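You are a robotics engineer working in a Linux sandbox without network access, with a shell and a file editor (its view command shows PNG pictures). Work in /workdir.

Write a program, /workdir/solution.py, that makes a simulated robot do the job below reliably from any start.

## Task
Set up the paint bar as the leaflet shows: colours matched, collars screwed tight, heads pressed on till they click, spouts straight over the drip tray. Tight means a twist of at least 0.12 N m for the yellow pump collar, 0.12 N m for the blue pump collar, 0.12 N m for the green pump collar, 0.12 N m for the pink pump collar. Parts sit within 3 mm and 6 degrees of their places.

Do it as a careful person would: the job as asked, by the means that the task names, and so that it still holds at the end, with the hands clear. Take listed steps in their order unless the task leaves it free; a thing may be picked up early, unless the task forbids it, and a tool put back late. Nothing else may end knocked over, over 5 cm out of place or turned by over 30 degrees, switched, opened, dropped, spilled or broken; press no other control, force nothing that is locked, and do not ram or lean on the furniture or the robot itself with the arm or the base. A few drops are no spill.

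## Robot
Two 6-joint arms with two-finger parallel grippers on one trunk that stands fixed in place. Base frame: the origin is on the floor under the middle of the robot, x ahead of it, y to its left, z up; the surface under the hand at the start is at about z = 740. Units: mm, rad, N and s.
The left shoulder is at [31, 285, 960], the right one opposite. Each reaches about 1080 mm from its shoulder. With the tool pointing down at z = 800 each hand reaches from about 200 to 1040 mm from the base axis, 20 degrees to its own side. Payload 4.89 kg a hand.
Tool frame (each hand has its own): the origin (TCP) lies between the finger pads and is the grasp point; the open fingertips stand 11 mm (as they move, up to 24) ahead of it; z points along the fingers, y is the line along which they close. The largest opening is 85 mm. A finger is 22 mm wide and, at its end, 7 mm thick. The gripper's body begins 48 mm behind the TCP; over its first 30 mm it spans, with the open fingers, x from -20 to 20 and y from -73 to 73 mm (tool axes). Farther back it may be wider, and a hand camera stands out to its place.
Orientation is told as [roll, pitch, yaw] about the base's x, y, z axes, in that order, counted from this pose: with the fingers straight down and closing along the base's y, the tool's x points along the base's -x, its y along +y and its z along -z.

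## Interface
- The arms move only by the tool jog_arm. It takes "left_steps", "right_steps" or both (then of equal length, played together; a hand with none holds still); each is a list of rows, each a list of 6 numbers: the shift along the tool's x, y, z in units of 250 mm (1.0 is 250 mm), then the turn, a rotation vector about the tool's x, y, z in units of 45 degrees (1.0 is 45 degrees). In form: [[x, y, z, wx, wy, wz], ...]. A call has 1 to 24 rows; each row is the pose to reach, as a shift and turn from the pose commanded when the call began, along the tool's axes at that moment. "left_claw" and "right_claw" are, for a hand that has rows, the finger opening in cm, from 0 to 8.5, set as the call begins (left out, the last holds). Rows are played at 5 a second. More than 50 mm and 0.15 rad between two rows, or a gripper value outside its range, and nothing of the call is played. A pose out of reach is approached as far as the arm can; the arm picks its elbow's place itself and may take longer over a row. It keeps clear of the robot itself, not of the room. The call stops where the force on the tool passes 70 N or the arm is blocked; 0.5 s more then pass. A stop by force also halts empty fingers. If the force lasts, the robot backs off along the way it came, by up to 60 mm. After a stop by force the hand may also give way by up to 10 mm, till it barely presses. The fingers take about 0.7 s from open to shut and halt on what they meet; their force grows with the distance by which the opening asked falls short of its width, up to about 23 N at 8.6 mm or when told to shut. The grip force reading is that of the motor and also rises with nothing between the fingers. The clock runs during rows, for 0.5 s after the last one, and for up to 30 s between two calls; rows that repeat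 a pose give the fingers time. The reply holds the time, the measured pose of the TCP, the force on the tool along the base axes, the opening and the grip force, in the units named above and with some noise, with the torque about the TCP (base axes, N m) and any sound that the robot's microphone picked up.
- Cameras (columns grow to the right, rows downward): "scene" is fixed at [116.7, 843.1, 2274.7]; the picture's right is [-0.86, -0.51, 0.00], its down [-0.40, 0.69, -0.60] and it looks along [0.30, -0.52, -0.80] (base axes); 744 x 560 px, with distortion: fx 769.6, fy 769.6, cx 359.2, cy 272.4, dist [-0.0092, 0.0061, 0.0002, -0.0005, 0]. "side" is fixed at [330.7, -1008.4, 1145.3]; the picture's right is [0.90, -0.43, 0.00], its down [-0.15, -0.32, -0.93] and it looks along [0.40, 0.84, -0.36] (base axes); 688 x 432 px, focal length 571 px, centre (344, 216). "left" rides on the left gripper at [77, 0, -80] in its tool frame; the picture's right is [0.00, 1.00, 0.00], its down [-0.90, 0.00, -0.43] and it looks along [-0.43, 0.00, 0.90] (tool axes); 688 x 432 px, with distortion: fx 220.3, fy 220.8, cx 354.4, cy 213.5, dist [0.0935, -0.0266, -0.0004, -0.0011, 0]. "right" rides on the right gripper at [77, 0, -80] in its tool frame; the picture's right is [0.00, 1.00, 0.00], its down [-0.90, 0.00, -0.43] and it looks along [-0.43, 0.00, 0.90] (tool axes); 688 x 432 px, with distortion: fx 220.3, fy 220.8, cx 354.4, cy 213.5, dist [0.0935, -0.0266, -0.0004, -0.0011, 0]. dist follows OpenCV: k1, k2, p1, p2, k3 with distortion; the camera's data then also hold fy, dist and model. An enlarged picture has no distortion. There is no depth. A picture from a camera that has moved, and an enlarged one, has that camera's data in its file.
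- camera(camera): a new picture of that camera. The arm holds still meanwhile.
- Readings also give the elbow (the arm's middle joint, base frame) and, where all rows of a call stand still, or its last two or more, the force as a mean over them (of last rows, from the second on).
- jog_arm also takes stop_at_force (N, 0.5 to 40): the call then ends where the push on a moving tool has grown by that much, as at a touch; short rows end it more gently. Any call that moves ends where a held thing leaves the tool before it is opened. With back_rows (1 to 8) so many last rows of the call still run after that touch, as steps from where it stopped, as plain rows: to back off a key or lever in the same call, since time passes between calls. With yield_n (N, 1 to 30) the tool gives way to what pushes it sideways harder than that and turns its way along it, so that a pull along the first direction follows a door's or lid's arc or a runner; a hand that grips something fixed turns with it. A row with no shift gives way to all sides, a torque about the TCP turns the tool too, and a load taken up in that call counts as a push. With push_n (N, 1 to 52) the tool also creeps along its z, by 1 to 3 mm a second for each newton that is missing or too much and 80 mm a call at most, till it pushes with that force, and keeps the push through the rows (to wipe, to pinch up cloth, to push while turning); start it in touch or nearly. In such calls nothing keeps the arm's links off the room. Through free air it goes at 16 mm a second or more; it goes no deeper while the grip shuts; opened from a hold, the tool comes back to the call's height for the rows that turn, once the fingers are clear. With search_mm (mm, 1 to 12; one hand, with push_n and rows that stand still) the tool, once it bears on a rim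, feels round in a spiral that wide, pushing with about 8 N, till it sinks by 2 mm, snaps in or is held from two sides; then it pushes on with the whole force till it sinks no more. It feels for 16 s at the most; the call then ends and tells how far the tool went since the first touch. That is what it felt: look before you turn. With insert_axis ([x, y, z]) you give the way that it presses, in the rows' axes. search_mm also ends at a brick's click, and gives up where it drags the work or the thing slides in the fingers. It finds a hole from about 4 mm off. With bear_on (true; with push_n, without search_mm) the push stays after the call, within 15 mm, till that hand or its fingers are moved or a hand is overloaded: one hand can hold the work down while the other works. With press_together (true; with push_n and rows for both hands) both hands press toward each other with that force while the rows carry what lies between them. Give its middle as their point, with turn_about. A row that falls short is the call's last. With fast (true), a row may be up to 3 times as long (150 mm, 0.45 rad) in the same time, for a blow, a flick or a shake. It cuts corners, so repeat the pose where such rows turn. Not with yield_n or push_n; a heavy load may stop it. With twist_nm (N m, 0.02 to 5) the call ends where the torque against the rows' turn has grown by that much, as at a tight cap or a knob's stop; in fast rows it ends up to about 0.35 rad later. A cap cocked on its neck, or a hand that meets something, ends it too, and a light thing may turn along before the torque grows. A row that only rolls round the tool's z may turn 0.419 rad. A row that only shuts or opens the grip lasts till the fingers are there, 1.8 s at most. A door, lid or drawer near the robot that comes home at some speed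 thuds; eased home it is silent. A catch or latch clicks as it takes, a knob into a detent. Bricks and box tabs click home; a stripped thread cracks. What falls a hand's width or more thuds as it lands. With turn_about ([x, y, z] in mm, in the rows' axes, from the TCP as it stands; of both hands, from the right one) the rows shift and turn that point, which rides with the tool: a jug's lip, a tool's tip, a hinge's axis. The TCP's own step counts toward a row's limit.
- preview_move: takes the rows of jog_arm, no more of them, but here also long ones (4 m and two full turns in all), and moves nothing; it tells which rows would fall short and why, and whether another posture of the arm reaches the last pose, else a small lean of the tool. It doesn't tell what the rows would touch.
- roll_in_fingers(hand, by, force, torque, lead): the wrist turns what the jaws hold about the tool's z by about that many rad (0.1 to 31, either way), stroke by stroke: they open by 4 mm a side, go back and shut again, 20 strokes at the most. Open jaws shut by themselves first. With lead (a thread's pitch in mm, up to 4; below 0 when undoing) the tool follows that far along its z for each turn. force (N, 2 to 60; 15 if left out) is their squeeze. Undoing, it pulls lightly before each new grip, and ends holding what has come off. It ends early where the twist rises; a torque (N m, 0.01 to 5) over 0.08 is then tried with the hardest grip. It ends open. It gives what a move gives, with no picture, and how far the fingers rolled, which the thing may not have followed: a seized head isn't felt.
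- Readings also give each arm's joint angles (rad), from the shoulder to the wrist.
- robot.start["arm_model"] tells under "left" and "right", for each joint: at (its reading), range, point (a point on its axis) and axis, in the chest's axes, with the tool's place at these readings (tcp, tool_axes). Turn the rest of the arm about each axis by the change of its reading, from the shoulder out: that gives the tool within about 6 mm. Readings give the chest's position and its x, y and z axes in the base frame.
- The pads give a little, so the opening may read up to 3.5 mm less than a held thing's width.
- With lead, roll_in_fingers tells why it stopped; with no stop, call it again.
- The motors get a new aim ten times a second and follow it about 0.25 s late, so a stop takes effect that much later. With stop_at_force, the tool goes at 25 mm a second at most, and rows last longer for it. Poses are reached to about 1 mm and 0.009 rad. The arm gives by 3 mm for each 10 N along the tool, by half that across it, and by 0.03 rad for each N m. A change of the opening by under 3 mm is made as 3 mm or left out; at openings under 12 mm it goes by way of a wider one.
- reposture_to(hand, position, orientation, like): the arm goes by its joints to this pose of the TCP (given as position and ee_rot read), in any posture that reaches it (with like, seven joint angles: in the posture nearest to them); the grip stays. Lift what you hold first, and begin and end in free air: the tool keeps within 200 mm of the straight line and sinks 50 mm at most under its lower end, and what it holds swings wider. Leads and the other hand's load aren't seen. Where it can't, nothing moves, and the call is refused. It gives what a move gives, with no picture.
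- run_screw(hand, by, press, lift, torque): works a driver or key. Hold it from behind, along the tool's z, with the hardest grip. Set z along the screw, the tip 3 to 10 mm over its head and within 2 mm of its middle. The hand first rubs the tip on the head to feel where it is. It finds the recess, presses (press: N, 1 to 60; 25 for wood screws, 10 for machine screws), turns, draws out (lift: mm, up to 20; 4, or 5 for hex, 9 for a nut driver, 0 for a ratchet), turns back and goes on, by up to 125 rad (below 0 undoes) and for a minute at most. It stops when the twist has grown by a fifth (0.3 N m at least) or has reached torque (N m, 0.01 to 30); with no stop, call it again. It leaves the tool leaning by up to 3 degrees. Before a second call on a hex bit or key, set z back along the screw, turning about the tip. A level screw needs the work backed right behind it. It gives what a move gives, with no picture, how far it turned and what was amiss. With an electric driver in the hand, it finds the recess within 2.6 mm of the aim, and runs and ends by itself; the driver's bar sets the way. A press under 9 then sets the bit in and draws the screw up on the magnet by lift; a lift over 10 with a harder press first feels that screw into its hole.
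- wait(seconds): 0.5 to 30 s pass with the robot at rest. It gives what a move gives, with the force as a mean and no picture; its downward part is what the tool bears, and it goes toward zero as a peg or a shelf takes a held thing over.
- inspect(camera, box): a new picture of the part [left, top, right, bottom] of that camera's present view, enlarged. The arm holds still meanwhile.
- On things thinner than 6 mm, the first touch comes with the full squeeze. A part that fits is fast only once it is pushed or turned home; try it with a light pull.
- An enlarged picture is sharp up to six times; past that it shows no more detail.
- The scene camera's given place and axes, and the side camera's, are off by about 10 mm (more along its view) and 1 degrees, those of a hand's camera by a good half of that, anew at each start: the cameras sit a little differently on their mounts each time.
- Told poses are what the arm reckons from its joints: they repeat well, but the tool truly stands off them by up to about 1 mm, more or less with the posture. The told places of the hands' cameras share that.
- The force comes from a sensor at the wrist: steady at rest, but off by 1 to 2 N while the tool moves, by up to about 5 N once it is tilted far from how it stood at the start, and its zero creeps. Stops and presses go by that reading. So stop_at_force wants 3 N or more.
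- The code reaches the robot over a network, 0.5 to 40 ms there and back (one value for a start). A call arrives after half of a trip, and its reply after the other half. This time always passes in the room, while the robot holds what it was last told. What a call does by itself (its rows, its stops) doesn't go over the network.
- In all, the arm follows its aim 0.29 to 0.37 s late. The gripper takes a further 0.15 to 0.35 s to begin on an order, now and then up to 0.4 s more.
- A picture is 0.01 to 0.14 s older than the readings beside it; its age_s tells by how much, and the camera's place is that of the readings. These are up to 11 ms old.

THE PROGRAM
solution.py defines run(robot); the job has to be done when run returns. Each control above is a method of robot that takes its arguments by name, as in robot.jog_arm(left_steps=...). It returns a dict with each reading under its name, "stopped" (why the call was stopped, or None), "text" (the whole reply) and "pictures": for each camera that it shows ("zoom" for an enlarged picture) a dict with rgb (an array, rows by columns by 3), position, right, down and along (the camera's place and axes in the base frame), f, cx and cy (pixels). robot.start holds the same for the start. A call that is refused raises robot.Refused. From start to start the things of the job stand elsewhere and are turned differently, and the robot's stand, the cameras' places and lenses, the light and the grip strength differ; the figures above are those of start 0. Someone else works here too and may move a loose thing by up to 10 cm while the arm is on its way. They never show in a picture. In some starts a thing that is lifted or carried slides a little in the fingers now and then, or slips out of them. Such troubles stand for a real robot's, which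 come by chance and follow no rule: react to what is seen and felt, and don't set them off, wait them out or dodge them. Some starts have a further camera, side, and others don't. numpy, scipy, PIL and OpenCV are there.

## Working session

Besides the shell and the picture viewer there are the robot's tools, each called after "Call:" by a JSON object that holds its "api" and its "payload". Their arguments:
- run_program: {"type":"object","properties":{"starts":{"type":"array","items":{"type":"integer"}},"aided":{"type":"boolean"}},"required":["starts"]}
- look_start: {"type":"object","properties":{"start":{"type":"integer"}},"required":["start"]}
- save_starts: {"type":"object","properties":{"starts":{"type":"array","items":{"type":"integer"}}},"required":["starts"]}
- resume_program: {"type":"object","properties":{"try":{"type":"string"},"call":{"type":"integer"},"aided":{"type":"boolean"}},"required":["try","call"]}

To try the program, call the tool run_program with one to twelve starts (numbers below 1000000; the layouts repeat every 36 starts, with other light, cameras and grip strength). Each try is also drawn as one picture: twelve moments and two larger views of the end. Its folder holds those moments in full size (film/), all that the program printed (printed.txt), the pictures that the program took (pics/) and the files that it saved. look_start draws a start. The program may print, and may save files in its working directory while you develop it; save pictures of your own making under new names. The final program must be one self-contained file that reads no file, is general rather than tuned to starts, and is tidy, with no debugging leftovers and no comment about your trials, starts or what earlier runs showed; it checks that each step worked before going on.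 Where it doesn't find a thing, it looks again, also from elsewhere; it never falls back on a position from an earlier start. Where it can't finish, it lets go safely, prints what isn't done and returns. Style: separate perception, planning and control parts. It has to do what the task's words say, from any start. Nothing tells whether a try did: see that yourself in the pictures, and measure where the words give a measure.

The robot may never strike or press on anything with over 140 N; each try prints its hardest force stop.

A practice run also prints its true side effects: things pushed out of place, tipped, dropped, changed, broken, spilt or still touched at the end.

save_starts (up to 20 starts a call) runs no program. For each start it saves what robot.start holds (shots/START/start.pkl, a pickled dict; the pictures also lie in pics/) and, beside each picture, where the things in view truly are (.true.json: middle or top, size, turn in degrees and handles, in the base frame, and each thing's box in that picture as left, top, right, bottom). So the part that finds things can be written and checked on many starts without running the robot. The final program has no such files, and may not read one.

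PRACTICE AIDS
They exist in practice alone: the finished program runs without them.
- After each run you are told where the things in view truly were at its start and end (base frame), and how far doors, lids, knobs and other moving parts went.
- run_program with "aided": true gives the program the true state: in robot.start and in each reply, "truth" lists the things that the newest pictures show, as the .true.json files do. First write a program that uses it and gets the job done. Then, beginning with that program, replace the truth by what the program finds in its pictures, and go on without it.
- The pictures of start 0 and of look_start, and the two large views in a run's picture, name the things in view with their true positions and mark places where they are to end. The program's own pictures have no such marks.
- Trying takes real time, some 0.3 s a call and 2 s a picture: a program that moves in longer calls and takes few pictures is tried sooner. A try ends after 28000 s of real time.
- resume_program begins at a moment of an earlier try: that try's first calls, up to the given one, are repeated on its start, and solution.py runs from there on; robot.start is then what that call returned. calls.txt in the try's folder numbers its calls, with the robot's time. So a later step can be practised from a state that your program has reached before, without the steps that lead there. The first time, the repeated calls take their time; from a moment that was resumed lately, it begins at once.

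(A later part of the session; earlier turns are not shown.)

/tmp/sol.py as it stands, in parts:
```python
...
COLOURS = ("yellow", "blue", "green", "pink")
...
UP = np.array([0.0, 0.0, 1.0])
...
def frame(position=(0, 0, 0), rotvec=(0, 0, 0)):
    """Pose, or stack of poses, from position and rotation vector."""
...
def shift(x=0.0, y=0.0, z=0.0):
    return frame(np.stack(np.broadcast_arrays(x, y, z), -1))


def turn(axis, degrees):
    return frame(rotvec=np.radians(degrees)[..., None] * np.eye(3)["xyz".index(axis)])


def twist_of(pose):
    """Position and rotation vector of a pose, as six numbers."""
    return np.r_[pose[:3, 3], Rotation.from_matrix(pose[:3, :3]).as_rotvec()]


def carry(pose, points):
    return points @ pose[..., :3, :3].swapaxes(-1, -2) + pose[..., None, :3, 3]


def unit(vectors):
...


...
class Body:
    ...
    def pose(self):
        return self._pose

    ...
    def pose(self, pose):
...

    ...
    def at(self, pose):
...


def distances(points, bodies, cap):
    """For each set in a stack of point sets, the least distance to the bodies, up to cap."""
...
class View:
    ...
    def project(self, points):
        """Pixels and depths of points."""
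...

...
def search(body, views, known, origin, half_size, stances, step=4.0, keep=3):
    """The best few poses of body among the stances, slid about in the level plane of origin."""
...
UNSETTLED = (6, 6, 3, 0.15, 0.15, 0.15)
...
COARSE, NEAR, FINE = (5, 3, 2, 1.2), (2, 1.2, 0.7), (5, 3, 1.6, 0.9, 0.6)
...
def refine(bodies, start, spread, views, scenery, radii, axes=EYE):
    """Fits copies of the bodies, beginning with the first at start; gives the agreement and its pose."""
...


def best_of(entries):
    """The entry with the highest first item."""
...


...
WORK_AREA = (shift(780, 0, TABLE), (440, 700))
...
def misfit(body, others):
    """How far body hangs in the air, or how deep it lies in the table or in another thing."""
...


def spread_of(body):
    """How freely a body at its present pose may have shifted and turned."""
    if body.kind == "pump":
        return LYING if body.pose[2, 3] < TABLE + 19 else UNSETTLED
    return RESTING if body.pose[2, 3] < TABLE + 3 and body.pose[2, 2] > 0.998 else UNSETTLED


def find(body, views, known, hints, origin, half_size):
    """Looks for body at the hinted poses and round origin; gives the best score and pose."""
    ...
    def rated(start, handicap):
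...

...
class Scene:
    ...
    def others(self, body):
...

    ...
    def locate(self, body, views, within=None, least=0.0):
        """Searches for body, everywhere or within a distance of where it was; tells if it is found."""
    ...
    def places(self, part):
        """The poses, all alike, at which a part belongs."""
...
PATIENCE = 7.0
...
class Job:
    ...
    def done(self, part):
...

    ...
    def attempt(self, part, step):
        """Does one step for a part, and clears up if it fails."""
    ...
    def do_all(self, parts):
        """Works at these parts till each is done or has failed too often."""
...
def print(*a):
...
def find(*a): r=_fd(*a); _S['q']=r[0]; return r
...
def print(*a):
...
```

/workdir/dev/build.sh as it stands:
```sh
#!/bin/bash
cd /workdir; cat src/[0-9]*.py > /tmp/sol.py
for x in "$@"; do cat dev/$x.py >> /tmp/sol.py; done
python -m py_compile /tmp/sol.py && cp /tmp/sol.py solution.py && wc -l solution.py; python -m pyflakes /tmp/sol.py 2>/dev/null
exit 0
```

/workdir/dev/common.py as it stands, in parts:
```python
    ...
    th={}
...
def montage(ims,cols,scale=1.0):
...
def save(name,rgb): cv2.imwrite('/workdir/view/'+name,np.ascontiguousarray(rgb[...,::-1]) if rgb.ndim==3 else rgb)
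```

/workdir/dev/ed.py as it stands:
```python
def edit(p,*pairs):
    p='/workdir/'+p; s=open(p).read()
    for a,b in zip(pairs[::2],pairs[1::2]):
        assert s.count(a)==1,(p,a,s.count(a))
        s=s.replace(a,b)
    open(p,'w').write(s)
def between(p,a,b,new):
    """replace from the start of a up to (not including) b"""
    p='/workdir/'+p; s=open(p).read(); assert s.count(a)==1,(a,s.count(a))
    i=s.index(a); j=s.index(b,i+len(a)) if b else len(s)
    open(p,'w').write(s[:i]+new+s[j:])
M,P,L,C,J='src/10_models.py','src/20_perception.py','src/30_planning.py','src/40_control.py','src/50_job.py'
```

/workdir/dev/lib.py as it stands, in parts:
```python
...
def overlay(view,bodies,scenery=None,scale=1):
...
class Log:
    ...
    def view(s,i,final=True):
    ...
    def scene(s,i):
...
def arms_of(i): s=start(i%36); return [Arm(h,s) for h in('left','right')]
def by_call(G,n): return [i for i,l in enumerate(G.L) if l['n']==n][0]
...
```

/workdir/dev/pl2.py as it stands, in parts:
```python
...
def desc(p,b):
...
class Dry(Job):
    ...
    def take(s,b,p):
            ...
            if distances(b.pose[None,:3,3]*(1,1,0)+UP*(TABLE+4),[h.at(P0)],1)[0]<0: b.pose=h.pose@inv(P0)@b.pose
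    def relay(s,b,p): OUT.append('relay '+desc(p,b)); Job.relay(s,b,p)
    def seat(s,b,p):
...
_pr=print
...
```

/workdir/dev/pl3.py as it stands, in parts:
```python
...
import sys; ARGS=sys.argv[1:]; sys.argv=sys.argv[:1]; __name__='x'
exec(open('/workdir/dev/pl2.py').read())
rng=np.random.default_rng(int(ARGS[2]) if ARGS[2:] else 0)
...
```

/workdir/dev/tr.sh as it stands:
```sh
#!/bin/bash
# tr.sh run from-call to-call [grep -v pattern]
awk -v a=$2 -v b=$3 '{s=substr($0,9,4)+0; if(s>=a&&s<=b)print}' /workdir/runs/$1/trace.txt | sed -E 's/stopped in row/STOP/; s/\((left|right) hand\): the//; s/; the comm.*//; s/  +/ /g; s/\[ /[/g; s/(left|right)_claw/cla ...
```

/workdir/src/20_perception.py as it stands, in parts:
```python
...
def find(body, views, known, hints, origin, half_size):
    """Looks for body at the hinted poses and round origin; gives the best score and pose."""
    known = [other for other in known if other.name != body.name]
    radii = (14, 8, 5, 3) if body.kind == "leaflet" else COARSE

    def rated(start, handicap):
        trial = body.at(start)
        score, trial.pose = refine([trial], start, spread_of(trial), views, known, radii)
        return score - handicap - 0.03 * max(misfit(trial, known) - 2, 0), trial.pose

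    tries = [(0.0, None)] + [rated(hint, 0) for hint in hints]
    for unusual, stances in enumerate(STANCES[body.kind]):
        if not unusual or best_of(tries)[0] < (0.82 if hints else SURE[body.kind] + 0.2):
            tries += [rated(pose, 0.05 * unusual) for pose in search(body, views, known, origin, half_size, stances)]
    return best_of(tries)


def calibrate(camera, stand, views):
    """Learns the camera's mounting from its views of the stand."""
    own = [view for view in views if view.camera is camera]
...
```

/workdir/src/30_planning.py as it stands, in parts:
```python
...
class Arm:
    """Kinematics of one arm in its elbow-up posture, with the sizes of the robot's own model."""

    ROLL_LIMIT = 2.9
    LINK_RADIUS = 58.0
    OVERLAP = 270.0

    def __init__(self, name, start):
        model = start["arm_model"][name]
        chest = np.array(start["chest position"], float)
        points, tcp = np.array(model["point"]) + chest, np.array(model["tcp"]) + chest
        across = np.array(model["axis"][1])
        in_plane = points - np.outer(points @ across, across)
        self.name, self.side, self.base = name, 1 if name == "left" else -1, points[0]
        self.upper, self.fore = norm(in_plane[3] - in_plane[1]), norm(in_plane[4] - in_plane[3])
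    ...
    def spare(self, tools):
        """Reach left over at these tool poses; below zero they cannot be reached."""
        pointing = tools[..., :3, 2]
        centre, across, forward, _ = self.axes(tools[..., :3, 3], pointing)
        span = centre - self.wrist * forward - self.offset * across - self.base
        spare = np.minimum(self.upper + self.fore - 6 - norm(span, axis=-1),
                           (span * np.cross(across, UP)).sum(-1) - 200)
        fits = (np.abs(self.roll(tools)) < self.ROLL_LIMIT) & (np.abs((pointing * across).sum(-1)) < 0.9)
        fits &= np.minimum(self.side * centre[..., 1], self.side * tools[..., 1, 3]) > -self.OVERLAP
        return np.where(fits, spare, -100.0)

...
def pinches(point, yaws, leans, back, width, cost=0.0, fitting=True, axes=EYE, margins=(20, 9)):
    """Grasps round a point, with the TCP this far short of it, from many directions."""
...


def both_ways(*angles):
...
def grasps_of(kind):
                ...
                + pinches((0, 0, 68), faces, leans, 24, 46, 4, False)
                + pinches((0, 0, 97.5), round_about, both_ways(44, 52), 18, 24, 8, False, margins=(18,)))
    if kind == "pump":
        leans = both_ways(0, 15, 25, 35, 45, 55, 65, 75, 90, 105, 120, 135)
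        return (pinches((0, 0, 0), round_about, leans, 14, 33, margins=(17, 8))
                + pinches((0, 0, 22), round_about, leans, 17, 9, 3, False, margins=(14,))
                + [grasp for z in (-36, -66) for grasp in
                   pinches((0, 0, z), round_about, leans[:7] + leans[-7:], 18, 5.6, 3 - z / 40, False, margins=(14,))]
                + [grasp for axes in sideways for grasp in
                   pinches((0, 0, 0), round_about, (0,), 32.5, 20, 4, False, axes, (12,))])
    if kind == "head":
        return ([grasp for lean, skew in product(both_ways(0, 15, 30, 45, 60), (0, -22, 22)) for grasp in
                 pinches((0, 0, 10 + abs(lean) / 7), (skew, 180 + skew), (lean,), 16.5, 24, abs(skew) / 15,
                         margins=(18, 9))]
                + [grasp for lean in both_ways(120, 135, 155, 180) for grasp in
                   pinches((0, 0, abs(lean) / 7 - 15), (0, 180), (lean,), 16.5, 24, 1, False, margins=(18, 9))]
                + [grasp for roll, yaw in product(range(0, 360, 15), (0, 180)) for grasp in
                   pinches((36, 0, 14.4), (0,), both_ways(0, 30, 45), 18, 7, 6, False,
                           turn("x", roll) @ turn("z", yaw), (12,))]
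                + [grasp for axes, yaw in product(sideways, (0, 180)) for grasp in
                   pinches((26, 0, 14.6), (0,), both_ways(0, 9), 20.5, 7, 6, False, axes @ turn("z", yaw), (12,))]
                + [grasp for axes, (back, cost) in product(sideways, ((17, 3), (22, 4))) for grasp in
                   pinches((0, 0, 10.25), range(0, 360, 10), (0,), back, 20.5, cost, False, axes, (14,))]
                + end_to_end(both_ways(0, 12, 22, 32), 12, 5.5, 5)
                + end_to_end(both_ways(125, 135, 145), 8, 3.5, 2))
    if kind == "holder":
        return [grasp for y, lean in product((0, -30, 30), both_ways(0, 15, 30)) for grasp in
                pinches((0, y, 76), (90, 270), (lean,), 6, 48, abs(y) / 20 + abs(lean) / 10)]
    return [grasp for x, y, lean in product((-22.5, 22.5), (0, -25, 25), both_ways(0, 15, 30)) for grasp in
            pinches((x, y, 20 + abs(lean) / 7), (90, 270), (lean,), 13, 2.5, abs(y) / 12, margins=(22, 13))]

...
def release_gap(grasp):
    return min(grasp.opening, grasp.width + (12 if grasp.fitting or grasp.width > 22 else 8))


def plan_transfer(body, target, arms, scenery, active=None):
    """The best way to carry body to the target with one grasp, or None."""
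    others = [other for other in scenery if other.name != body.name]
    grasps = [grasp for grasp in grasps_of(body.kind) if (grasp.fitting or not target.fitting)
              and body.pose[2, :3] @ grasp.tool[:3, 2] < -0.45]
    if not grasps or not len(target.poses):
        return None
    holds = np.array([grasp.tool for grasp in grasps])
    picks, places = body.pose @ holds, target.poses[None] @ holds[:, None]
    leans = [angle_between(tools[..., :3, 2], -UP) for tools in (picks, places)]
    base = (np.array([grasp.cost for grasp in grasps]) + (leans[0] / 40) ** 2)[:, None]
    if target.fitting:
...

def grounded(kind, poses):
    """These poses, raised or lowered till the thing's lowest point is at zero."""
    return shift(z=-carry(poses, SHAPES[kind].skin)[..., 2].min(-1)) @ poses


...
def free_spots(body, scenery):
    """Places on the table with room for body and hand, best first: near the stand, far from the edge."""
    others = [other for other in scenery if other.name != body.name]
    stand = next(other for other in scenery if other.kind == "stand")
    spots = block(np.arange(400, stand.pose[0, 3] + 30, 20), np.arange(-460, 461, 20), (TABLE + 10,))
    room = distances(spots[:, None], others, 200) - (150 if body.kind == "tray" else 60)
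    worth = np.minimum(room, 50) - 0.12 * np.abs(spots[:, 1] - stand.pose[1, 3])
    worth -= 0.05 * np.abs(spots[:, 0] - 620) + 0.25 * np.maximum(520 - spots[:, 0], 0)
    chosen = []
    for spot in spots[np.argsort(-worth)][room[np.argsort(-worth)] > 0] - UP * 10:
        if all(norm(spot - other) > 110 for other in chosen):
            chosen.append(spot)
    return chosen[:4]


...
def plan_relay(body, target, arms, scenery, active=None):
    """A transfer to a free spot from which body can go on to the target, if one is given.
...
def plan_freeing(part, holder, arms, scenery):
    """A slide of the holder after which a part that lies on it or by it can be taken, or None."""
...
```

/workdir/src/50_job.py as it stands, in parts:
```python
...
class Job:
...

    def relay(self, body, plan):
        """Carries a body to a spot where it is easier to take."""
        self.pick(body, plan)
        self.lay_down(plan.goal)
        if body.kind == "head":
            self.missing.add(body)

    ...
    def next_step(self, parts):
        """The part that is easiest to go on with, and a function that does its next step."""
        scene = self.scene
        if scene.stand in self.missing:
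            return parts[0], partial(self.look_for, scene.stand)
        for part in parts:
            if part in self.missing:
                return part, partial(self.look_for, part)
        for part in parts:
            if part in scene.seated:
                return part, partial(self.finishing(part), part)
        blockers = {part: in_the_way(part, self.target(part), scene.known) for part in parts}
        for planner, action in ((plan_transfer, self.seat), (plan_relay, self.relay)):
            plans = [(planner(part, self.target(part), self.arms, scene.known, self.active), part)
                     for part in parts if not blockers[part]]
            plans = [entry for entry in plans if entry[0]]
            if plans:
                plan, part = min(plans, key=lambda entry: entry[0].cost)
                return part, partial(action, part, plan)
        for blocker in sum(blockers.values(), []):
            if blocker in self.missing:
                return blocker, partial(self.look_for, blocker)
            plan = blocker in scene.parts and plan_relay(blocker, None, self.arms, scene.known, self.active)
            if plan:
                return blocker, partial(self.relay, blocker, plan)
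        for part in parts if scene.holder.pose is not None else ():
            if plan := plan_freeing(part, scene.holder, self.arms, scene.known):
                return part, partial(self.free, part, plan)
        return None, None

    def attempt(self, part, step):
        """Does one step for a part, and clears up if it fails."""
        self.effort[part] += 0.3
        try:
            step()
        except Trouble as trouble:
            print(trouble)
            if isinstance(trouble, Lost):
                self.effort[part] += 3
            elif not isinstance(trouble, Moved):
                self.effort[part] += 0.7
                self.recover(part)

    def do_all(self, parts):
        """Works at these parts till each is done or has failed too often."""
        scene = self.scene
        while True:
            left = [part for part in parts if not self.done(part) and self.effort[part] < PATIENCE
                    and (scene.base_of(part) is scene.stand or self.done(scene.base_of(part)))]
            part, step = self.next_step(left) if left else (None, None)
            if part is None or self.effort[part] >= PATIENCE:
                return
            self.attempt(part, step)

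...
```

```bash
cd /workdir && sed -n 12,80p dev/lib.py | cut -c1-220; grep -n "locate green head" runs/016_start3/trace.txt | tail -2 | cut -c1-250; grep -n "locate blue head" runs/016_start30/trace.txt | tail -1 | cut -c1-250; dev/tr.sh 016_start15 50 66
```

```text
    if 'bottle' in n: return Body('bottle',col,shift(*c)@turn('z',yaw)@turn('x',t['tilt'])@shift(z=-49.3))
    if 'collar' in n: return Body('pump',col,shift(*c)@turn('z',yaw)@turn('x',t['tilt'])@shift(z=25))
    if 'head' in n: return Body('head',col,shift(*c)@turn('z',yaw-90)@shift(-23.5,0,-10.2))
    if 'leaf' in n or 'card' in n: return Body('leaflet',None,shift(c[0],c[1],TABLE)@turn('z',yaw+90))
def true_bodies(things):
    return {b.name:b for b in map(true_body,things) if b}
def load_views(path):
    L=pickle.load(open(path,'rb')); cams={}; V=[]; th={}
    for l in L:
        if l['hand'] not in cams: cams[l['hand']]=Camera(l['pic'])
        v=View(cams[l['hand']],l['pic'],l['tool'],l.get('gap',85)); v.hand=l['hand']; V.append(v)
        th.update({t['name']:t for t in l.get('truth') or []})
    return V,cams,th
def overlay(view,bodies,scenery=None,scale=1):
    im=cv2.resize(view.rgb,None,fx=scale,fy=scale,interpolation=cv2.INTER_CUBIC)
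    for b in bodies:
        line=trace(view,b,[o for o in (scenery or bodies) if o.name!=b.name],True)
        if not len(line.points): continue
        off,w=find_edges(view,line,2.5); off[w==0]=np.nan
        for p,o,d in zip(line.pixels,off,line.depths):
            c=(0,0,255) if np.isnan(o) else (0,255,0) if abs(o)<max(1,.9*view.f/d) else (255,0,0)
            x,y=((p+.5)*scale-.5).round().astype(int); im[y:y+1+(scale>1),x:x+1+(scale>1)]=c
    return im
def true_scene(i):
    th=truth(i); B=true_bodies(th.values())
    if 'stand' not in B: B['stand']=Body('stand',None,shift(859,-40,TABLE))
    S=B['stand'].pose
    if 'holder' not in B: B['holder']=Body('holder',None,shift(949,-306,TABLE) if i==4 else S@shift(90,-335))
    if 'leaflet' not in B: B['leaflet']=Body('leaflet',None,S@shift(315,-25,0))
    B['room']=Body('room',None,S)
    if i==14: B['green pump'].pose=B['green pump'].pose@shift(z=-50)@turn('x',180)
    return B
def level_pump(b):
    z=b.pose[:3,2]; y=unit(np.cross(UP,z)) if abs(z[2])<.999 else b.pose[:3,1]
    P=b.pose.copy(); P[:3,:3]=np.c_[np.cross(y,z),y,z]; b.pose=P
class Log:
    def __init__(s,run):
        s.L=pickle.load(open(f'/workdir/runs/{run}/log.pkl','rb')); s.cams={}
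        for l in s.L:
            l['pic']['rgb']=cv2.imdecode(l['pic']['rgb'],1)
            if l['hand'] not in s.cams: s.cams[l['hand']]=Camera(l['pic'])
        s.final={l['hand']:l['correction'] for l in s.L}
    def view(s,i,final=True):
        l=s.L[i]; c=s.cams[l['hand']]; c.correction=s.final[l['hand']] if final else l['correction']
        return View(c,l['pic'],l['tool'],l['gap'])
    def scene(s,i):
        sc=Scene()
        for b in [sc.stand,sc.room,sc.leaflet,sc.holder]+sc.parts: b.pose=s.L[i]['poses'].get(b.name)
        sc.pockets={c:3-k for k,c in enumerate(COLOURS)}
        sc.by={b.name:b for b in [sc.stand,sc.room,sc.leaflet,sc.holder]+sc.parts}
        return sc
    def truth(s,i): return true_bodies(s.L[i]['truth'])
def arms_of(i): s=start(i%36); return [Arm(h,s) for h in('left','right')]
def by_call(G,n): return [i for i,l in enumerate(G.L) if l['n']==n][0]
def show(G,n,names=None,est=False):
    i=by_call(G,n); v=G.view(i); T={b.name:b for b in G.scene(i).known} if est else G.truth(i)
    im=overlay(v,[b for k,b in T.items() if k!='room' and (names is None or k in names)],[b for k,b in T.items() if k!='room'])
    cv2.putText(im,str(n),(30,30),0,.7,(255,0,0),2); return im
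COLS={'yellow':(200,180,0),'blue':(30,80,255),'green':(0,150,0),'pink':(255,80,160),None:(90,60,30)}
def topdown(bodies,extra=(),x0=400,x1=1200,y0=-650,y1=650,s=0.6,title=''):
    im=np.full((int((x1-x0)*s),int((y1-y0)*s),3),255,np.uint8)
    px=lambda P:np.c_[(y1-P[:,1])*s,(x1-P[:,0])*s].round().astype(np.int32)
    for b in bodies:
        if b.kind=='room': continue
        for p in b.shape.solids: cv2.polylines(im,[cv2.convexHull(px(carry(b.pose,p.corners)))],True,COLS[b.colour],1)
    for pose,shape in extra:
        for p in shape.solids: cv2.polylines(im,[cv2.convexHull(px(carry(pose,p.corners)))],True,(255,0,0),1)
    cv2.putText(im,str(title),(10,25),0,.7,(0,0,0),2)
    return im
379: 467.6 #240  locate green head False q=0.70 [440.5 -31.5 740. ]/[0. 0. 3.] est-true [-0.1  0.7  0.2] true [464.0, -31.0, 750.0] yaw 93.0 tilt 0
391: 488.4 #250  locate green head True q=0.59 [629.7  12.  752.3]/[-89.6 -36.1  47.3] est-true [ 2.7 -0.4 -8.9] true [633.0, 37.0, 757.0] yaw 43.0 tilt 93
232: 303.7 #148  locate blue head True q=0.78 [ 498.8 -151.1  752.3]/[  23.7 -126.7 -122.6] est-true [ 0.  -0.2  0.1] true [474.0, -146.0, 748.0] yaw 175.0 tilt 93
 104.1 # 50 > r 1 {claw: 8.2} [417.7, -46.1, 764.0] [0.1 -45. 59.8] F [0.3, -0.8, -2.7] Tz 0.06 gap 82.8 
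 105.4 # 51 > r 3 [396.3, -83.1, 805.9] [0. -45.1 59.9] F [0.4, -0.2, -2.7] Tz 0.03 gap 82.8 
 105.4 # 51 look_for pink head
 108.3 # 52 > r 11 {claw: 8.5} [404.4, -58.1, 994.4] [0. -15. 0.] F [0.8, 0.0, 0.3] Tz -0.02 gap 85.2 
 108.3 # 53 view 19 zoom 1.0
 111.9 # 54 > r 14 {claw: 8.5} [432.2, -89.5, 994.5] [0.2 -15.1 80. ] F [-0.2, 0.1, -0.6] Tz -0.02 gap 85.2 
 111.9 # 55 view 20 zoom 1.0
 111.9 # 55 locate pink head True q=0.83 [433.8 -59. 752.3]/[20. 112.7 102.9] est-true [0.4 0.1 0.1] true [418.0, -39.0, 748.0] yaw 133.0 tilt 93
 111.9 # 55 seating pink head False [428.2 -4.6 92.9 29.3]
 111.9 # 55 relay pink head <right w7/19 c11.9 place-lean 55 exit [0. 0. 49.] goal [420. -63.2 747.3]>
 111.9 # 55 pick pink head <right w7/19 c11.9 place-lean 55 exit [0. 0. 49.] goal [420. -63.2 747.3]>
 115.3 # 56 > r 12 {claw: 1.9} [420.8, -29.9, 827.1] [2.9 -0.1 150.8] F [0.4, 0.4, 0.7] Tz 0.01 gap 18.8 
 115.3 # 57 view 21 zoom 1.0
 115.3 # 57 confirm pink head 0.81 q=0.81 [433.5 -59. 752.3]/[20.7 112.3 102.4] est-true [0.4 0.2 0.1] true [418.0, -39.0, 748.0] yaw 133.0 tilt 93
 116.3 # 58 > r 1 [420.2, -31.6, 808.3] [2.9 -0.1 150. ] F [-0.1, 0.2, 0.8] Tz 0.02 gap 18.8 
 118.8 # 59 > r 9 {saf: 6} [418.9, -32.6, 768.4] [2.8 0. 150. ] F [0.1, 0.5, 0.7] Tz 0.01 gap 18.8 
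 120.3 # 60 > r 1 {claw: 0.0} [418.9, -32.6, 768.7] [2.8 0. 150. ] F [0.1, 0.3, 1.5] Tz 0.01 gap 6.8 
 122.0 # 61 > r 5 [418.3, -32.9, 816.8] [2.8 0. 150. ] F [0.1, 0.1, -0.2] Tz -0.01 gap 6.8 
 122.0 # 61 lay_down [420. -63.2 747.3]/[27.4 27.4 86.9]
 125.5 # 62 > r 14 [411.0, -40.8, 821.2] [-55.3 -5.1 97.4] F [1.2, -1.0, -0.5] Tz 0.15 gap 6.8 
 125.5 # 63 view 22 zoom 2.9
 126.6 # 64 > r 2 [412.0, -39.7, 804.5] [-55.3 -5.1 97.4] F [1.4, -0.6, -0.7] Tz 0.12 gap 6.8 
 126.6 # 64 PRINT the right hand fell short
 126.6 # 64 recover pink head
 126.6 # 64 put_aside
 126.6 # 64 lay_down [399.9 -51.6 745.4]/[24.4 6.5 29.5]
 130.3 # 65 > r 15 [412.6, -29.5, 817.9] [-65.3 -3.8 38.5] F [0.6, -1.3, 0.7] Tz 0.13 gap 6.8 
 130.3 # 66 view 23 zoom 3.1
```

```bash
cd /workdir && cat > /tmp/v.py <<'EOF'
exec(open('/workdir/dev/lib.py').read())
G=Log('016_start3'); ims=[]
for n in (248,250):
    i=by_call(G,n); v=G.view(i); sc=G.scene(min(i+2,len(G.L)-1)); b=sc.by['green head']
    im=overlay(v,[b],sc.known,scale=3); p=v.project(b.pose[None,:3,3])[0][0]*3; x,y=np.clip(p.astype(int),200,np.array(im.shape[1::-1])-200)
    ims.append(im[y-200:y+200,x-200:x+200])
G=Log('016_start30')
for n in (146,148):
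    i=by_call(G,n); v=G.view(i); sc=G.scene(min(i+3,len(G.L)-1)); b=sc.by['blue head']
    im=overlay(v,[b,sc.by['green head']],sc.known,scale=3); p=v.project(b.pose[None,:3,3])[0][0]*3; x,y=np.clip(p.astype(int),200,np.array(im.shape[1::-1])-200)
    ims.append(im[y-200:y+200,x-200:x+200])
save('x.png',montage(ims,4))
EOF
python /tmp/v.py
```

```text
(no output)
```

View /workdir/view/x.png

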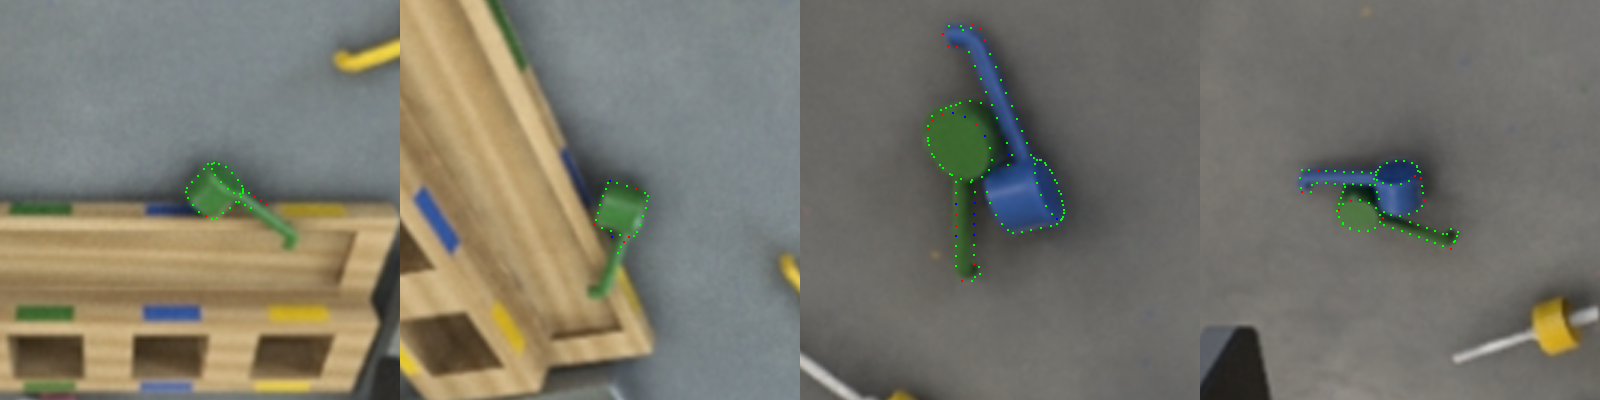

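```bash
cd /workdir && cat > /tmp/e.py <<'EOF'
exec(open('dev/ed.py').read())
edit(P,'''            tries += [rated(pose, 0.05 * unusual) for pose in search(body, views, known, origin, half_size, stances)]
    return best_of(tries)
''','''            tries += [rated(pose, 0.05 * unusual) for pose in search(body, views, known, origin, half_size, stances)]
    pose = best_of(tries)[1]
    if pose is not None and body.kind in ("head", "pump") and misfit(body.at(pose), known) > 2:
        tries += [rated(shift(z=height) @ pose, 0.05) for height in (5, 10, 16)]
    return best_of(tries)
''')
edit(L,'''    others = [other for other in scenery if other.name != body.name]
    stand = next(''','''    stand = next(''','''distances(spots[:, None], others, 200)''','''distances(spots[:, None], scenery, 200)''',
'''                + [grasp for axes, (back, cost) in product(sideways, ((17, 3), (22, 4))) for grasp in
                   pinches((0, 0, 10.25), range(0, 360, 10), (0,), back, 20.5, cost, False, axes, (14,))]''',
'''                + [grasp for axes in sideways for grasp in
                   pinches((0, 0, 10.25), range(0, 360, 10), (0,), 17, 20.5, 3, False, axes, (14,))]''',
'''(12 if grasp.fitting or grasp.width > 22 else 8)''','''(12 if grasp.width > 15 else 8)''',
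'''        spare = np.minimum(self.upper + self.fore - 6 - norm(span, axis=-1),
                           (span * np.cross(across, UP)).sum(-1) - 200)
''','''        spare = np.min([self.upper + self.fore - 6 - norm(span, axis=-1),
                        (span * np.cross(across, UP)).sum(-1) - 200,
                        norm(centre[..., :2], axis=-1) - self.TRUNK_RADIUS], 0)
''','''    OVERLAP = 270.0
''','''    TRUNK_RADIUS = 250.0
    OVERLAP = 270.0
''',
'''def grounded(kind, poses):''','''def beside(body, others):
    """Those of the others that lie so near to body that the fingers may not fit between."""
    skin = carry(body.pose, body.shape.skin)[None]
    return [other for other in others if other is not body and distances(skin, [other], 30)[0] < 25]


def grounded(kind, poses):''')
between(J,'        for blocker in sum(blockers.values(), []):','    def attempt(','''        return self.make_room(parts, sum(blockers.values(), []))

    def make_room(self, parts, blockers):
        """A step, and the body that it is for, after which one of these stuck parts may go on."""
        scene = self.scene
        loose = [other for other in scene.known if other in scene.parts and other not in scene.seated]
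        crowds = {part: beside(part, loose) for part in parts}
        for other in blockers + sum(crowds.values(), []):
            if other in self.missing and other in loose and self.effort[other] < PATIENCE:
                return other, partial(self.look_for, other)
            if other in loose and self.effort[other] < PATIENCE:
                if plan := plan_relay(other, None, self.arms, scene.known, self.active):
                    return other, partial(self.relay, other, plan)
        for part in parts:
            light = [other for other in crowds[part] if other.kind in ("pump", "head")]
            firm = [other for other in scene.known if other not in light]
            if light and (plan := plan_relay(part, None, self.arms, firm, self.active)):
                return part, partial(self.relay, part, plan, light)
        for part in parts if scene.holder.pose is not None else ():
            if plan := plan_freeing(part, scene.holder, self.arms, scene.known):
                return part, partial(self.free, part, plan)
        return None, None

''')
edit(J,'''    def relay(self, body, plan):
        """Carries a body to a spot where it is easier to take."""
''','''    def relay(self, body, plan, brushed=()):
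        """Carries a body to a spot where it is easier to take; the fingers may shift the brushed ones."""
        self.missing.update(brushed)
''','''            if other in self.missing and other in loose and self.effort[other] < PATIENCE:
                return other, partial(self.look_for, other)
            if other in loose and self.effort[other] < PATIENCE:
                if plan :=''','''            if other in loose and self.effort[other] < PATIENCE:
                if other in self.missing:
                    return other, partial(self.look_for, other)
                if plan :=''',
'''            if part is None or self.effort[part] >= PATIENCE:
''','''            if part is None:
''')
edit('dev/pl2.py','def relay(s,b,p): OUT.append(\'relay \'+desc(p,b)); Job.relay(s,b,p)','def relay(s,b,p,l=()): OUT.append(\'relay \'+\'BRUSH \'*bool(l)+desc(p,b)); Job.relay(s,b,p,l)')
EOF
python /tmp/e.py; cat > /tmp/v.py <<'EOF'
import sys; sys.argv=sys.argv[:1]; __name__='x'
exec(open('/workdir/dev/pl2.py').read())
G=Log('016_start3'); i=by_call(G,250); V=[G.view(i-1),G.view(i)]; sc=G.scene(i); b=sc.by['green head']
_pr(sc.locate(b,V), twist_of(b.pose), carry(b.pose,np.array((23.5,0,10.2))), b.pose[2,:3])
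p=plan_relay(b,None,arms_of(3),sc.known); _pr(p and desc(p,b))
G=Log('016_start30'); i=by_call(G,148); sc0=G.scene(i+3); OUT=[]; j=Dry(30); sc=j.scene
for c in COLOURS: sc.heads[c].pose=sc0.heads[c].pose
for p in sc.parts:
    if p.kind!='head': p.pose=sc.places(p)[0]; sc.seated.append(p); j.fastened.add(p)
t0=time.time(); j.do_all(list(sc.heads.values())); _pr(time.time()-t0,OUT,[j.done(h) for h in sc.heads.values()])
EOF
python /tmp/v.py
```

```text
True [629.02  11.63 752.3   -1.57  -0.63   0.82] [[635.17  36.14 748.09]] [-0.16 -0.99 -0.05]
None
79.61582255363464 ['relay BRUSH blue head r w7/19 3>55 c12 t35'] [True, True, True, True]
```

```bash
cd /workdir && cat > /tmp/v.py <<'EOF'
exec(open('/workdir/dev/lib.py').read())
G=Log('016_start3'); i=by_call(G,250); V=[G.view(i-1),G.view(i)]; sc=G.scene(i); b=sc.by['green head']; K=sc.others(b)
s,p=find(b,V,K,[],*WORK_AREA); print(s,twist_of(p),p[2,:3],misfit(b.at(p),K))
for h in (0,5,10,16):
  for pitch in (0,10,20,30):
    st=shift(z=h)@p@turn('z',-pitch); s,q=refine([b],st,UNSETTLED,V,K,COARSE); print(h,pitch,round(s,2),q[:3,3],q[2,:3],carry(q,np.array((23.5,0,10.2)))[0],round(misfit(b.at(q),K),1))
EOF
python /tmp/v.py
```

```text
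0.6291202424550956 [628.88  11.67 753.32  -1.59  -0.65   0.8 ] [-0.15 -0.99 -0.08] 4.677124
0 0 0.73 [629.71  12.07 751.97] [-0.12 -0.99 -0.06] [635.62  36.77 748.66] 4.8
0 10 0.72 [629.39  12.03 752.46] [ 0.02 -1.   -0.08] [635.34  36.95 752.19] 4.7
0 20 0.73 [629.36  12.21 752.55] [ 0.18 -0.98 -0.08] [634.18  37.14 755.98] 1.7
0 30 0.74 [629.31  12.12 752.39] [ 0.2  -0.98 -0.08] [634.2   36.96 756.31] 1.8
5 0 0.75 [628.5   11.49 753.89] [-0.16 -0.98 -0.09] [634.89  35.85 749.18] 4.5
5 10 0.72 [628.81  12.01 753.84] [ 0.14 -0.99 -0.1 ] [633.89  37.02 756.12] 0.9
5 20 0.72 [628.8   11.93 753.48] [ 0.18 -0.98 -0.09] [633.85  36.85 756.66] 0.9
5 30 0.74 [628.78  11.82 753.35] [ 0.2  -0.98 -0.09] [633.95  36.62 757.14] 1.0
10 0 0.5 [630.69  14.82 761.3 ] [-0.05 -0.99 -0.09] [636.09  39.77 759.09] 1.8
10 10 0.49 [630.51  14.65 759.55] [-0.01 -1.   -0.09] [635.92  39.67 758.47] 1.3
10 20 0.48 [630.21  14.48 759.9 ] [ 0.1  -0.99 -0.09] [635.87  39.42 761.37] 1.2
10 30 0.39 [629.99  13.84 758.95] [ 0.24 -0.97 -0.07] [635.35  38.41 763.86] 1.5
16 0 0.51 [627.9   10.7  768.45] [-0.07 -0.99 -0.09] [633.35  35.6  765.85] 3.9
16 10 0.53 [627.65  10.51 768.44] [-0.06 -0.99 -0.11] [633.23  35.39 765.94] 4.4
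16 20 0.38 [628.63  11.57 767.26] [ 0.03 -1.   -0.07] [634.09  36.6  767.32] 4.4
16 30 0.38 [628.64  10.89 768.44] [ 0.39 -0.92 -0.06] [633.84  34.47 776.99] 4.7
```

```bash
cd /workdir && cat > /tmp/e.py <<'EOF'
exec(open('dev/ed.py').read())
edit(P,'''        tries += [rated(shift(z=height) @ pose, 0.05) for height in (5, 10, 16)]
''','''        tries += [rated(propped(body, pose, degrees), 0.05) for degrees in (12, 24, 36)]
''','''def spread_of(body):''','''def propped(body, pose, degrees):
    """This pose of a head or a pump, with its thin end raised."""
    hinge = unit(np.cross(pose[:3, :3] @ body.shape.box.mean(0), UP))
    return frame(pose[:3, 3], hinge * np.radians(degrees)) @ frame(-pose[:3, 3]) @ pose


def spread_of(body):''')
EOF
python /tmp/e.py; cat > /tmp/v.py <<'EOF'
import sys; sys.argv=sys.argv[:1]; __name__='x'
exec(open('/workdir/dev/pl2.py').read())
G=Log('016_start3'); i=by_call(G,250); V=[G.view(i-1),G.view(i)]; sc=G.scene(i); b=sc.by['green head']
_pr(sc.locate(b,V), twist_of(b.pose), carry(b.pose,np.array((23.5,0,10.2))), b.pose[2,:3])
p=plan_relay(b,None,arms_of(3),sc.known); _pr(p and desc(p,b))
EOF
python /tmp/v.py; dev/build.sh hook
```

```text
True [629.5   12.33 752.19  -1.4   -0.9    0.58] [[634.38  37.17 756.09]] [ 0.19 -0.98 -0.06]
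None
2152 solution.py
```

```bash
cd /workdir && cat > /tmp/e.py <<'EOF'
exec(open('dev/ed.py').read())
edit(L,'''                + [grasp for axes in sideways for grasp in
                   pinches((0, 0, 10.25), range(0, 360, 10), (0,), 17, 20.5, 3, False, axes, (14,))]''',
'''                + [grasp for roll, yaw, x in product(range(0, 360, 30), (0, 180), (26, 42)) for grasp in
                   pinches((x, 0, 14.4), (0,), both_ways(0, 15), 22.3, 7, 10, False,
                           turn("x", roll) @ turn("z", yaw), (8,))]
                + [grasp for axes, (back, cost) in product(sideways, ((17, 3), (29, 12))) for grasp in
                   pinches((0, 0, 10.25), range(0, 360, 10), (0,), back, 20.5, cost, False, axes, (14,))]''')
EOF
python /tmp/e.py;python /tmp/v.py; dev/build.sh hook
```

```text
True [629.5   12.33 752.19  -1.4   -0.9    0.58] [[634.38  37.17 756.09]] [ 0.19 -0.98 -0.06]
green head l w7/15 35>35 c21
2155 solution.py
```

Call:
{"api": "run_program", "payload": {"starts": [2,5,8,21,22,24], "aided": true}}

```text
start 2: the program ran to its end; ended at 774 s after 379 calls; force stops 0; side effects: none; picture: runs/017_start2/film.png
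truly, at the start (base frame, mm): drip tray middle [633.0, 172.0, 750.0], turned 2.0 degrees; square yellow bottle middle [752.0, 343.0, 789.0], turned 76.0 degrees; square blue bottle middle [472.0, 57.0, 789.0], turned -116.0 degrees; square green bottle middle [614.0, 394.0, 789.0], turned -168.0 degrees; square pink bottle middle [560.0, 283.0, 789.0], turned 44.0 degrees; yellow pump collar middle [819.0, -245.0, 756.0], turned 7.0 degrees; yellow pump head middle [412.0, -251.0, 750.0], turned 146.0 degrees; blue pump collar middle [552.0, -95.0, 757.0], turned -115.0 degrees; blue pump head middle [477.0, -457.0, 750.0], turned -53.0 degrees; green pump collar middle [652.0, -343.0, 756.0], turned -39.0 degrees; green pump head middle [424.0, -84.0, 750.0], turned -31.0 degrees; pink pump collar middle [809.0, -536.0, 756.0], turned -1.0 degrees; pink pump head middle [658.0, -442.0, 750.0], turned 117.0 degrees; pump holder middle [749.0, -375.0, 780.0], turned -90.0 degrees; paint bar stand middle [659.0, -40.0, 758.0], turned -90.0 degrees
truly, at the end (base frame, mm): drip tray middle [621.0, -39.0, 759.0], turned 91.0 degrees; square yellow bottle middle [686.0, 78.0, 797.0], turned 90.0 degrees; square blue bottle middle [688.0, 0.0, 797.0], turned -89.0 degrees; square green bottle middle [689.0, -78.0, 797.0], turned -180.0 degrees; square pink bottle middle [690.0, -157.0, 797.0], turned 0.0 degrees; yellow pump collar middle [686.0, 78.0, 818.0], turned -82.0 degrees; yellow pump head middle [663.0, 77.0, 872.0], turned -89.0 degrees; blue pump collar middle [688.0, 0.0, 818.0], turned 135.0 degrees; blue pump head middle [664.0, 0.0, 872.0], turned -91.0 degrees; green pump collar middle [689.0, -78.0, 818.0], turned -113.0 degrees; green pump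 head middle [666.0, -79.0, 872.0], turned -89.0 degrees; pink pump collar middle [690.0, -157.0, 818.0], turned -115.0 degrees; pink pump head middle [667.0, -157.0, 872.0], turned -89.0 degrees; pump holder middle [749.0, -375.0, 780.0], turned -90.0 degrees
[774s #379] The paint bar is set up.
wall 745 cpu 48 views 67

start 5: the program ran to its end; ended at 974 s after 498 calls; force stops 0; side effects: none; picture: runs/017_start5/film.png
truly, at the start (base frame, mm): drip tray middle [902.0, 17.0, 750.0], turned 82.0 degrees; square yellow bottle middle [826.0, 361.0, 789.0], turned -126.0 degrees; square blue bottle middle [603.0, 133.0, 789.0], turned 155.0 degrees; square green bottle middle [643.0, 408.0, 789.0], turned -166.0 degrees; square pink bottle middle [547.0, -40.0, 789.0], turned -90.0 degrees; yellow pump collar middle [657.0, -388.0, 756.0], turned -117.0 degrees; yellow pump head middle [552.0, -122.0, 750.0], turned -46.0 degrees; blue pump collar middle [922.0, -174.0, 756.0], turned 176.0 degrees; blue pump head middle [561.0, -484.0, 750.0], turned 73.0 degrees; green pump collar middle [900.0, -531.0, 756.0], turned 58.0 degrees; green pump head middle [767.0, -366.0, 750.0], turned 143.0 degrees; pink pump collar middle [947.0, -421.0, 756.0], turned -96.0 degrees; pink pump head middle [894.0, -590.0, 750.0], turned -78.0 degrees; pump holder middle [849.0, -425.0, 780.0], turned -90.0 degrees; paint bar stand middle [759.0, -90.0, 758.0], turned -90.0 degrees
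truly, at the end (base frame, mm): drip tray middle [723.0, -90.0, 759.0], turned 90.0 degrees; square yellow bottle middle [792.0, 27.0, 797.0], turned 180.0 degrees; square blue bottle middle [792.0, -51.0, 797.0], turned -180.0 degrees; square green bottle middle [792.0, -129.0, 797.0], turned 180.0 degrees; square pink bottle middle [792.0, -207.0, 797.0], turned -90.0 degrees; yellow pump collar middle [792.0, 27.0, 818.0], turned 6.0 degrees; yellow pump head middle [768.0, 27.0, 872.0], turned -90.0 degrees; blue pump collar middle [792.0, -51.0, 818.0], turned -54.0 degrees; blue pump head middle [768.0, -51.0, 871.0], turned -90.0 degrees; green pump collar middle [792.0, -129.0, 818.0], turned -71.0 degrees; green pump head middle [768.0, -125.0, 872.0], turned -100.0 degrees; pink pump collar middle [792.0, -207.0, 818.0], turned 25.0 degrees; pink pump head middle [768.0, -206.0, 872.0], turned -90.0 degrees
[713s #345] the left hand fell short
[738s #360] the left hand was stopped on its way: stopped in row 14 (left hand): the held thing left the tool; the commanded pose is now the measured one
[870s #443] the right hand was stopped on its way: stopped in row 4 (right hand): the held thing left the tool; the commanded pose is now the measured one
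[891s #453] something has moved at the blue head
[974s #498] The paint bar is set up.
wall 921 cpu 121 views 90

start 8: the program ran to its end; ended at 908 s after 433 calls; force stops 0; side effects: none; picture: runs/017_start8/film.png
truly, at the start (base frame, mm): drip tray middle [947.0, 170.0, 750.0], turned 88.0 degrees; square yellow bottle middle [685.0, 463.0, 789.0], turned -60.0 degrees; square blue bottle middle [921.0, 442.0, 789.0], turned -112.0 degrees; square green bottle middle [805.0, 259.0, 789.0], turned -72.0 degrees; square pink bottle middle [1020.0, 335.0, 789.0], turned -101.0 degrees; yellow pump collar middle [977.0, -499.0, 756.0], turned -17.0 degrees; yellow pump head middle [959.0, -31.0, 750.0], turned -72.0 degrees; blue pump collar middle [822.0, -310.0, 756.0], turned -126.0 degrees; blue pump head middle [573.0, -384.0, 750.0], turned 22.0 degrees; green pump collar middle [761.0, -319.0, 756.0], turned 168.0 degrees; green pump head middle [632.0, -65.0, 750.0], turned -47.0 degrees; pink pump collar middle [846.0, -445.0, 756.0], turned -3.0 degrees; pink pump head middle [983.0, -399.0, 750.0], turned 44.0 degrees; pump holder middle [884.0, -372.0, 780.0], turned -78.0 degrees; paint bar stand middle [809.0, 10.0, 758.0], turned -90.0 degrees
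truly, at the end (base frame, mm): drip tray middle [773.0, 9.0, 759.0], turned 90.0 degrees; square yellow bottle middle [841.0, 127.0, 797.0], turned -90.0 degrees; square blue bottle middle [841.0, 49.0, 797.0], turned 179.0 degrees; square green bottle middle [841.0, -29.0, 797.0], turned -90.0 degrees; square pink bottle middle [841.0, -107.0, 797.0], turned -91.0 degrees; yellow pump collar middle [841.0, 127.0, 818.0], turned -147.0 degrees; yellow pump head middle [818.0, 126.0, 872.0], turned -90.0 degrees; blue pump collar middle [841.0, 49.0, 818.0], turned -166.0 degrees; blue pump head middle [817.0, 49.0, 872.0], turned -90.0 degrees; green pump collar middle [841.0, -29.0, 818.0], turned -53.0 degrees; green pump head middle [817.0, -29.0, 872.0], turned -89.0 degrees; pink pump collar middle [841.0, -107.0, 818.0], turned 149.0 degrees; pink pump head middle [818.0, -107.0, 872.0], turned -90.0 degrees
[169s #81] the green bottle is not seen at its place
[639s #291] the pink pump is gone
[908s #433] The paint bar is set up.
wall 825 cpu 114 views 78

start 21: the program ran to its end; ended at 928 s after 464 calls; force stops 0; side effects: none; picture: runs/017_start21/film.png
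truly, at the start (base frame, mm): drip tray middle [934.0, 302.0, 750.0], turned -133.0 degrees; square yellow bottle middle [706.0, 465.0, 789.0], turned 17.0 degrees; square blue bottle middle [908.0, 76.0, 789.0], turned 87.0 degrees; square green bottle middle [614.0, 118.0, 789.0], turned -95.0 degrees; square pink bottle middle [732.0, 260.0, 789.0], turned 121.0 degrees; yellow pump collar middle [635.0, -439.0, 756.0], turned 33.0 degrees; yellow pump head middle [903.0, -538.0, 750.0], turned 78.0 degrees; blue pump collar middle [648.0, -245.0, 756.0], turned 57.0 degrees; blue pump head middle [981.0, -404.0, 750.0], turned 141.0 degrees; green pump collar middle [822.0, -538.0, 756.0], turned 46.0 degrees; green pump head middle [911.0, -3.0, 750.0], turned 87.0 degrees; pink pump collar middle [899.0, -143.0, 756.0], turned 100.0 degrees; pink pump head middle [670.0, -379.0, 750.0], turned 83.0 degrees; pump holder middle [832.0, -385.0, 780.0], turned -80.0 degrees; paint bar stand middle [759.0, -40.0, 758.0], turned -90.0 degrees
truly, at the end (base frame, mm): drip tray middle [723.0, -40.0, 759.0], turned -90.0 degrees; square yellow bottle middle [791.0, 77.0, 797.0], turned 0.0 degrees; square blue bottle middle [791.0, -2.0, 797.0], turned 90.0 degrees; square green bottle middle [791.0, -79.0, 797.0], turned -91.0 degrees; square pink bottle middle [791.0, -157.0, 797.0], turned 89.0 degrees; yellow pump collar middle [791.0, 77.0, 818.0], turned 142.0 degrees; yellow pump head middle [767.0, 77.0, 872.0], turned -89.0 degrees; blue pump collar middle [791.0, -2.0, 818.0], turned 139.0 degrees; blue pump head middle [767.0, -2.0, 872.0], turned -90.0 degrees; green pump collar middle [791.0, -79.0, 818.0], turned -72.0 degrees; green pump head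 middle [767.0, -79.0, 872.0], turned -90.0 degrees; pink pump collar middle [791.0, -157.0, 818.0], turned -84.0 degrees; pink pump head middle [768.0, -157.0, 872.0], turned -90.0 degrees
[662s #332] the left hand was stopped on its way: stopped in row 6 (left hand): the held thing left the tool; the commanded pose is now the measured one
[875s #435] the yellow head has turned too far in the fingers
[928s #464] The paint bar is set up.
wall 865 cpu 57 views 83

start 22: the program ran to its end; ended at 795 s after 402 calls; force stops 0; side effects: none; picture: runs/017_start22/film.png
truly, at the start (base frame, mm): drip tray middle [772.0, 293.0, 750.0], turned -2.0 degrees; square yellow bottle middle [596.0, 561.0, 789.0], turned -146.0 degrees; square blue bottle middle [725.0, 503.0, 789.0], turned -17.0 degrees; square green bottle middle [669.0, 387.0, 789.0], turned 79.0 degrees; square pink bottle middle [871.0, 424.0, 789.0], turned 156.0 degrees; yellow pump collar middle [673.0, -343.0, 756.0], turned 158.0 degrees; yellow pump head middle [844.0, -48.0, 750.0], turned -101.0 degrees; blue pump collar middle [799.0, -359.0, 764.0], turned -102.0 degrees; blue pump head middle [686.0, -450.0, 750.0], turned 6.0 degrees; green pump collar middle [526.0, -226.0, 756.0], turned 142.0 degrees; green pump head middle [574.0, -175.0, 750.0], turned 41.0 degrees; pink pump collar middle [842.0, -222.0, 756.0], turned 58.0 degrees; pink pump head middle [541.0, 6.0, 750.0], turned -95.0 degrees; pump holder middle [770.0, -276.0, 780.0], turned -91.0 degrees; paint bar stand middle [709.0, 60.0, 758.0], turned -90.0 degrees
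truly, at the end (base frame, mm): drip tray middle [672.0, 60.0, 759.0], turned -90.0 degrees; square yellow bottle middle [741.0, 177.0, 797.0], turned 179.0 degrees; square blue bottle middle [741.0, 98.0, 797.0], turned -90.0 degrees; square green bottle middle [741.0, 21.0, 797.0], turned 90.0 degrees; square pink bottle middle [741.0, -57.0, 797.0], turned 90.0 degrees; yellow pump collar middle [741.0, 177.0, 818.0], turned 94.0 degrees; yellow pump head middle [717.0, 177.0, 872.0], turned -90.0 degrees; blue pump collar middle [741.0, 98.0, 818.0], turned 11.0 degrees; blue pump head middle [718.0, 99.0, 872.0], turned -90.0 degrees; green pump collar middle [741.0, 21.0, 818.0], turned -23.0 degrees; green pump head middle [717.0, 21.0, 872.0], turned -90.0 degrees; pink pump collar middle [741.0, -57.0, 818.0], turned -85.0 degrees; pink pump head middle [717.0, -57.0, 872.0], turned -90.0 degrees
[510s #249] something has moved at the blue pump
[728s #364] something has moved at the blue head
[760s #383] something has moved at the yellow head
[795s #402] The paint bar is set up.
wall 767 cpu 54 views 72

start 24: the program ran to its end; ended at 765 s after 391 calls; force stops 0; side effects: none; picture: runs/017_start24/film.png
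truly, at the start (base frame, mm): drip tray middle [896.0, 129.0, 750.0], turned 98.0 degrees; square yellow bottle middle [536.0, 263.0, 789.0], turned 156.0 degrees; square blue bottle middle [541.0, 448.0, 789.0], turned -125.0 degrees; square green bottle middle [729.0, 309.0, 789.0], turned -16.0 degrees; square pink bottle middle [849.0, 436.0, 789.0], turned 29.0 degrees; yellow pump collar middle [740.0, -303.0, 756.0], turned 57.0 degrees; yellow pump head middle [525.0, 28.0, 750.0], turned -83.0 degrees; blue pump collar middle [659.0, 90.0, 758.0], turned -91.0 degrees; blue pump head middle [706.0, -368.0, 750.0], turned -39.0 degrees; green pump collar middle [947.0, -241.0, 756.0], turned -67.0 degrees; green pump head middle [905.0, -94.0, 750.0], turned 3.0 degrees; pink pump collar middle [823.0, -458.0, 756.0], turned 124.0 degrees; pink pump head middle [1018.0, -312.0, 750.0], turned 91.0 degrees; paint bar stand middle [759.0, 60.0, 758.0], turned -90.0 degrees; pump holder middle [849.0, -275.0, 780.0], turned -90.0 degrees
truly, at the end (base frame, mm): drip tray middle [723.0, 60.0, 759.0], turned -90.0 degrees; square yellow bottle middle [792.0, 177.0, 797.0], turned 180.0 degrees; square blue bottle middle [791.0, 99.0, 797.0], turned -180.0 degrees; square green bottle middle [791.0, 21.0, 797.0], turned 0.0 degrees; square pink bottle middle [791.0, -57.0, 797.0], turned 0.0 degrees; yellow pump collar middle [792.0, 177.0, 818.0], turned -69.0 degrees; yellow pump head middle [768.0, 176.0, 872.0], turned -90.0 degrees; blue pump collar middle [791.0, 99.0, 818.0], turned 155.0 degrees; blue pump head middle [768.0, 99.0, 872.0], turned -90.0 degrees; green pump collar middle [791.0, 21.0, 818.0], turned -115.0 degrees; green pump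 head middle [768.0, 21.0, 872.0], turned -90.0 degrees; pink pump collar middle [791.0, -57.0, 818.0], turned -55.0 degrees; pink pump head middle [768.0, -57.0, 872.0], turned -90.0 degrees
[158s #83] something has moved at the blue pump
[766s #391] The paint bar is set up.
wall 747 cpu 51 views 70
```

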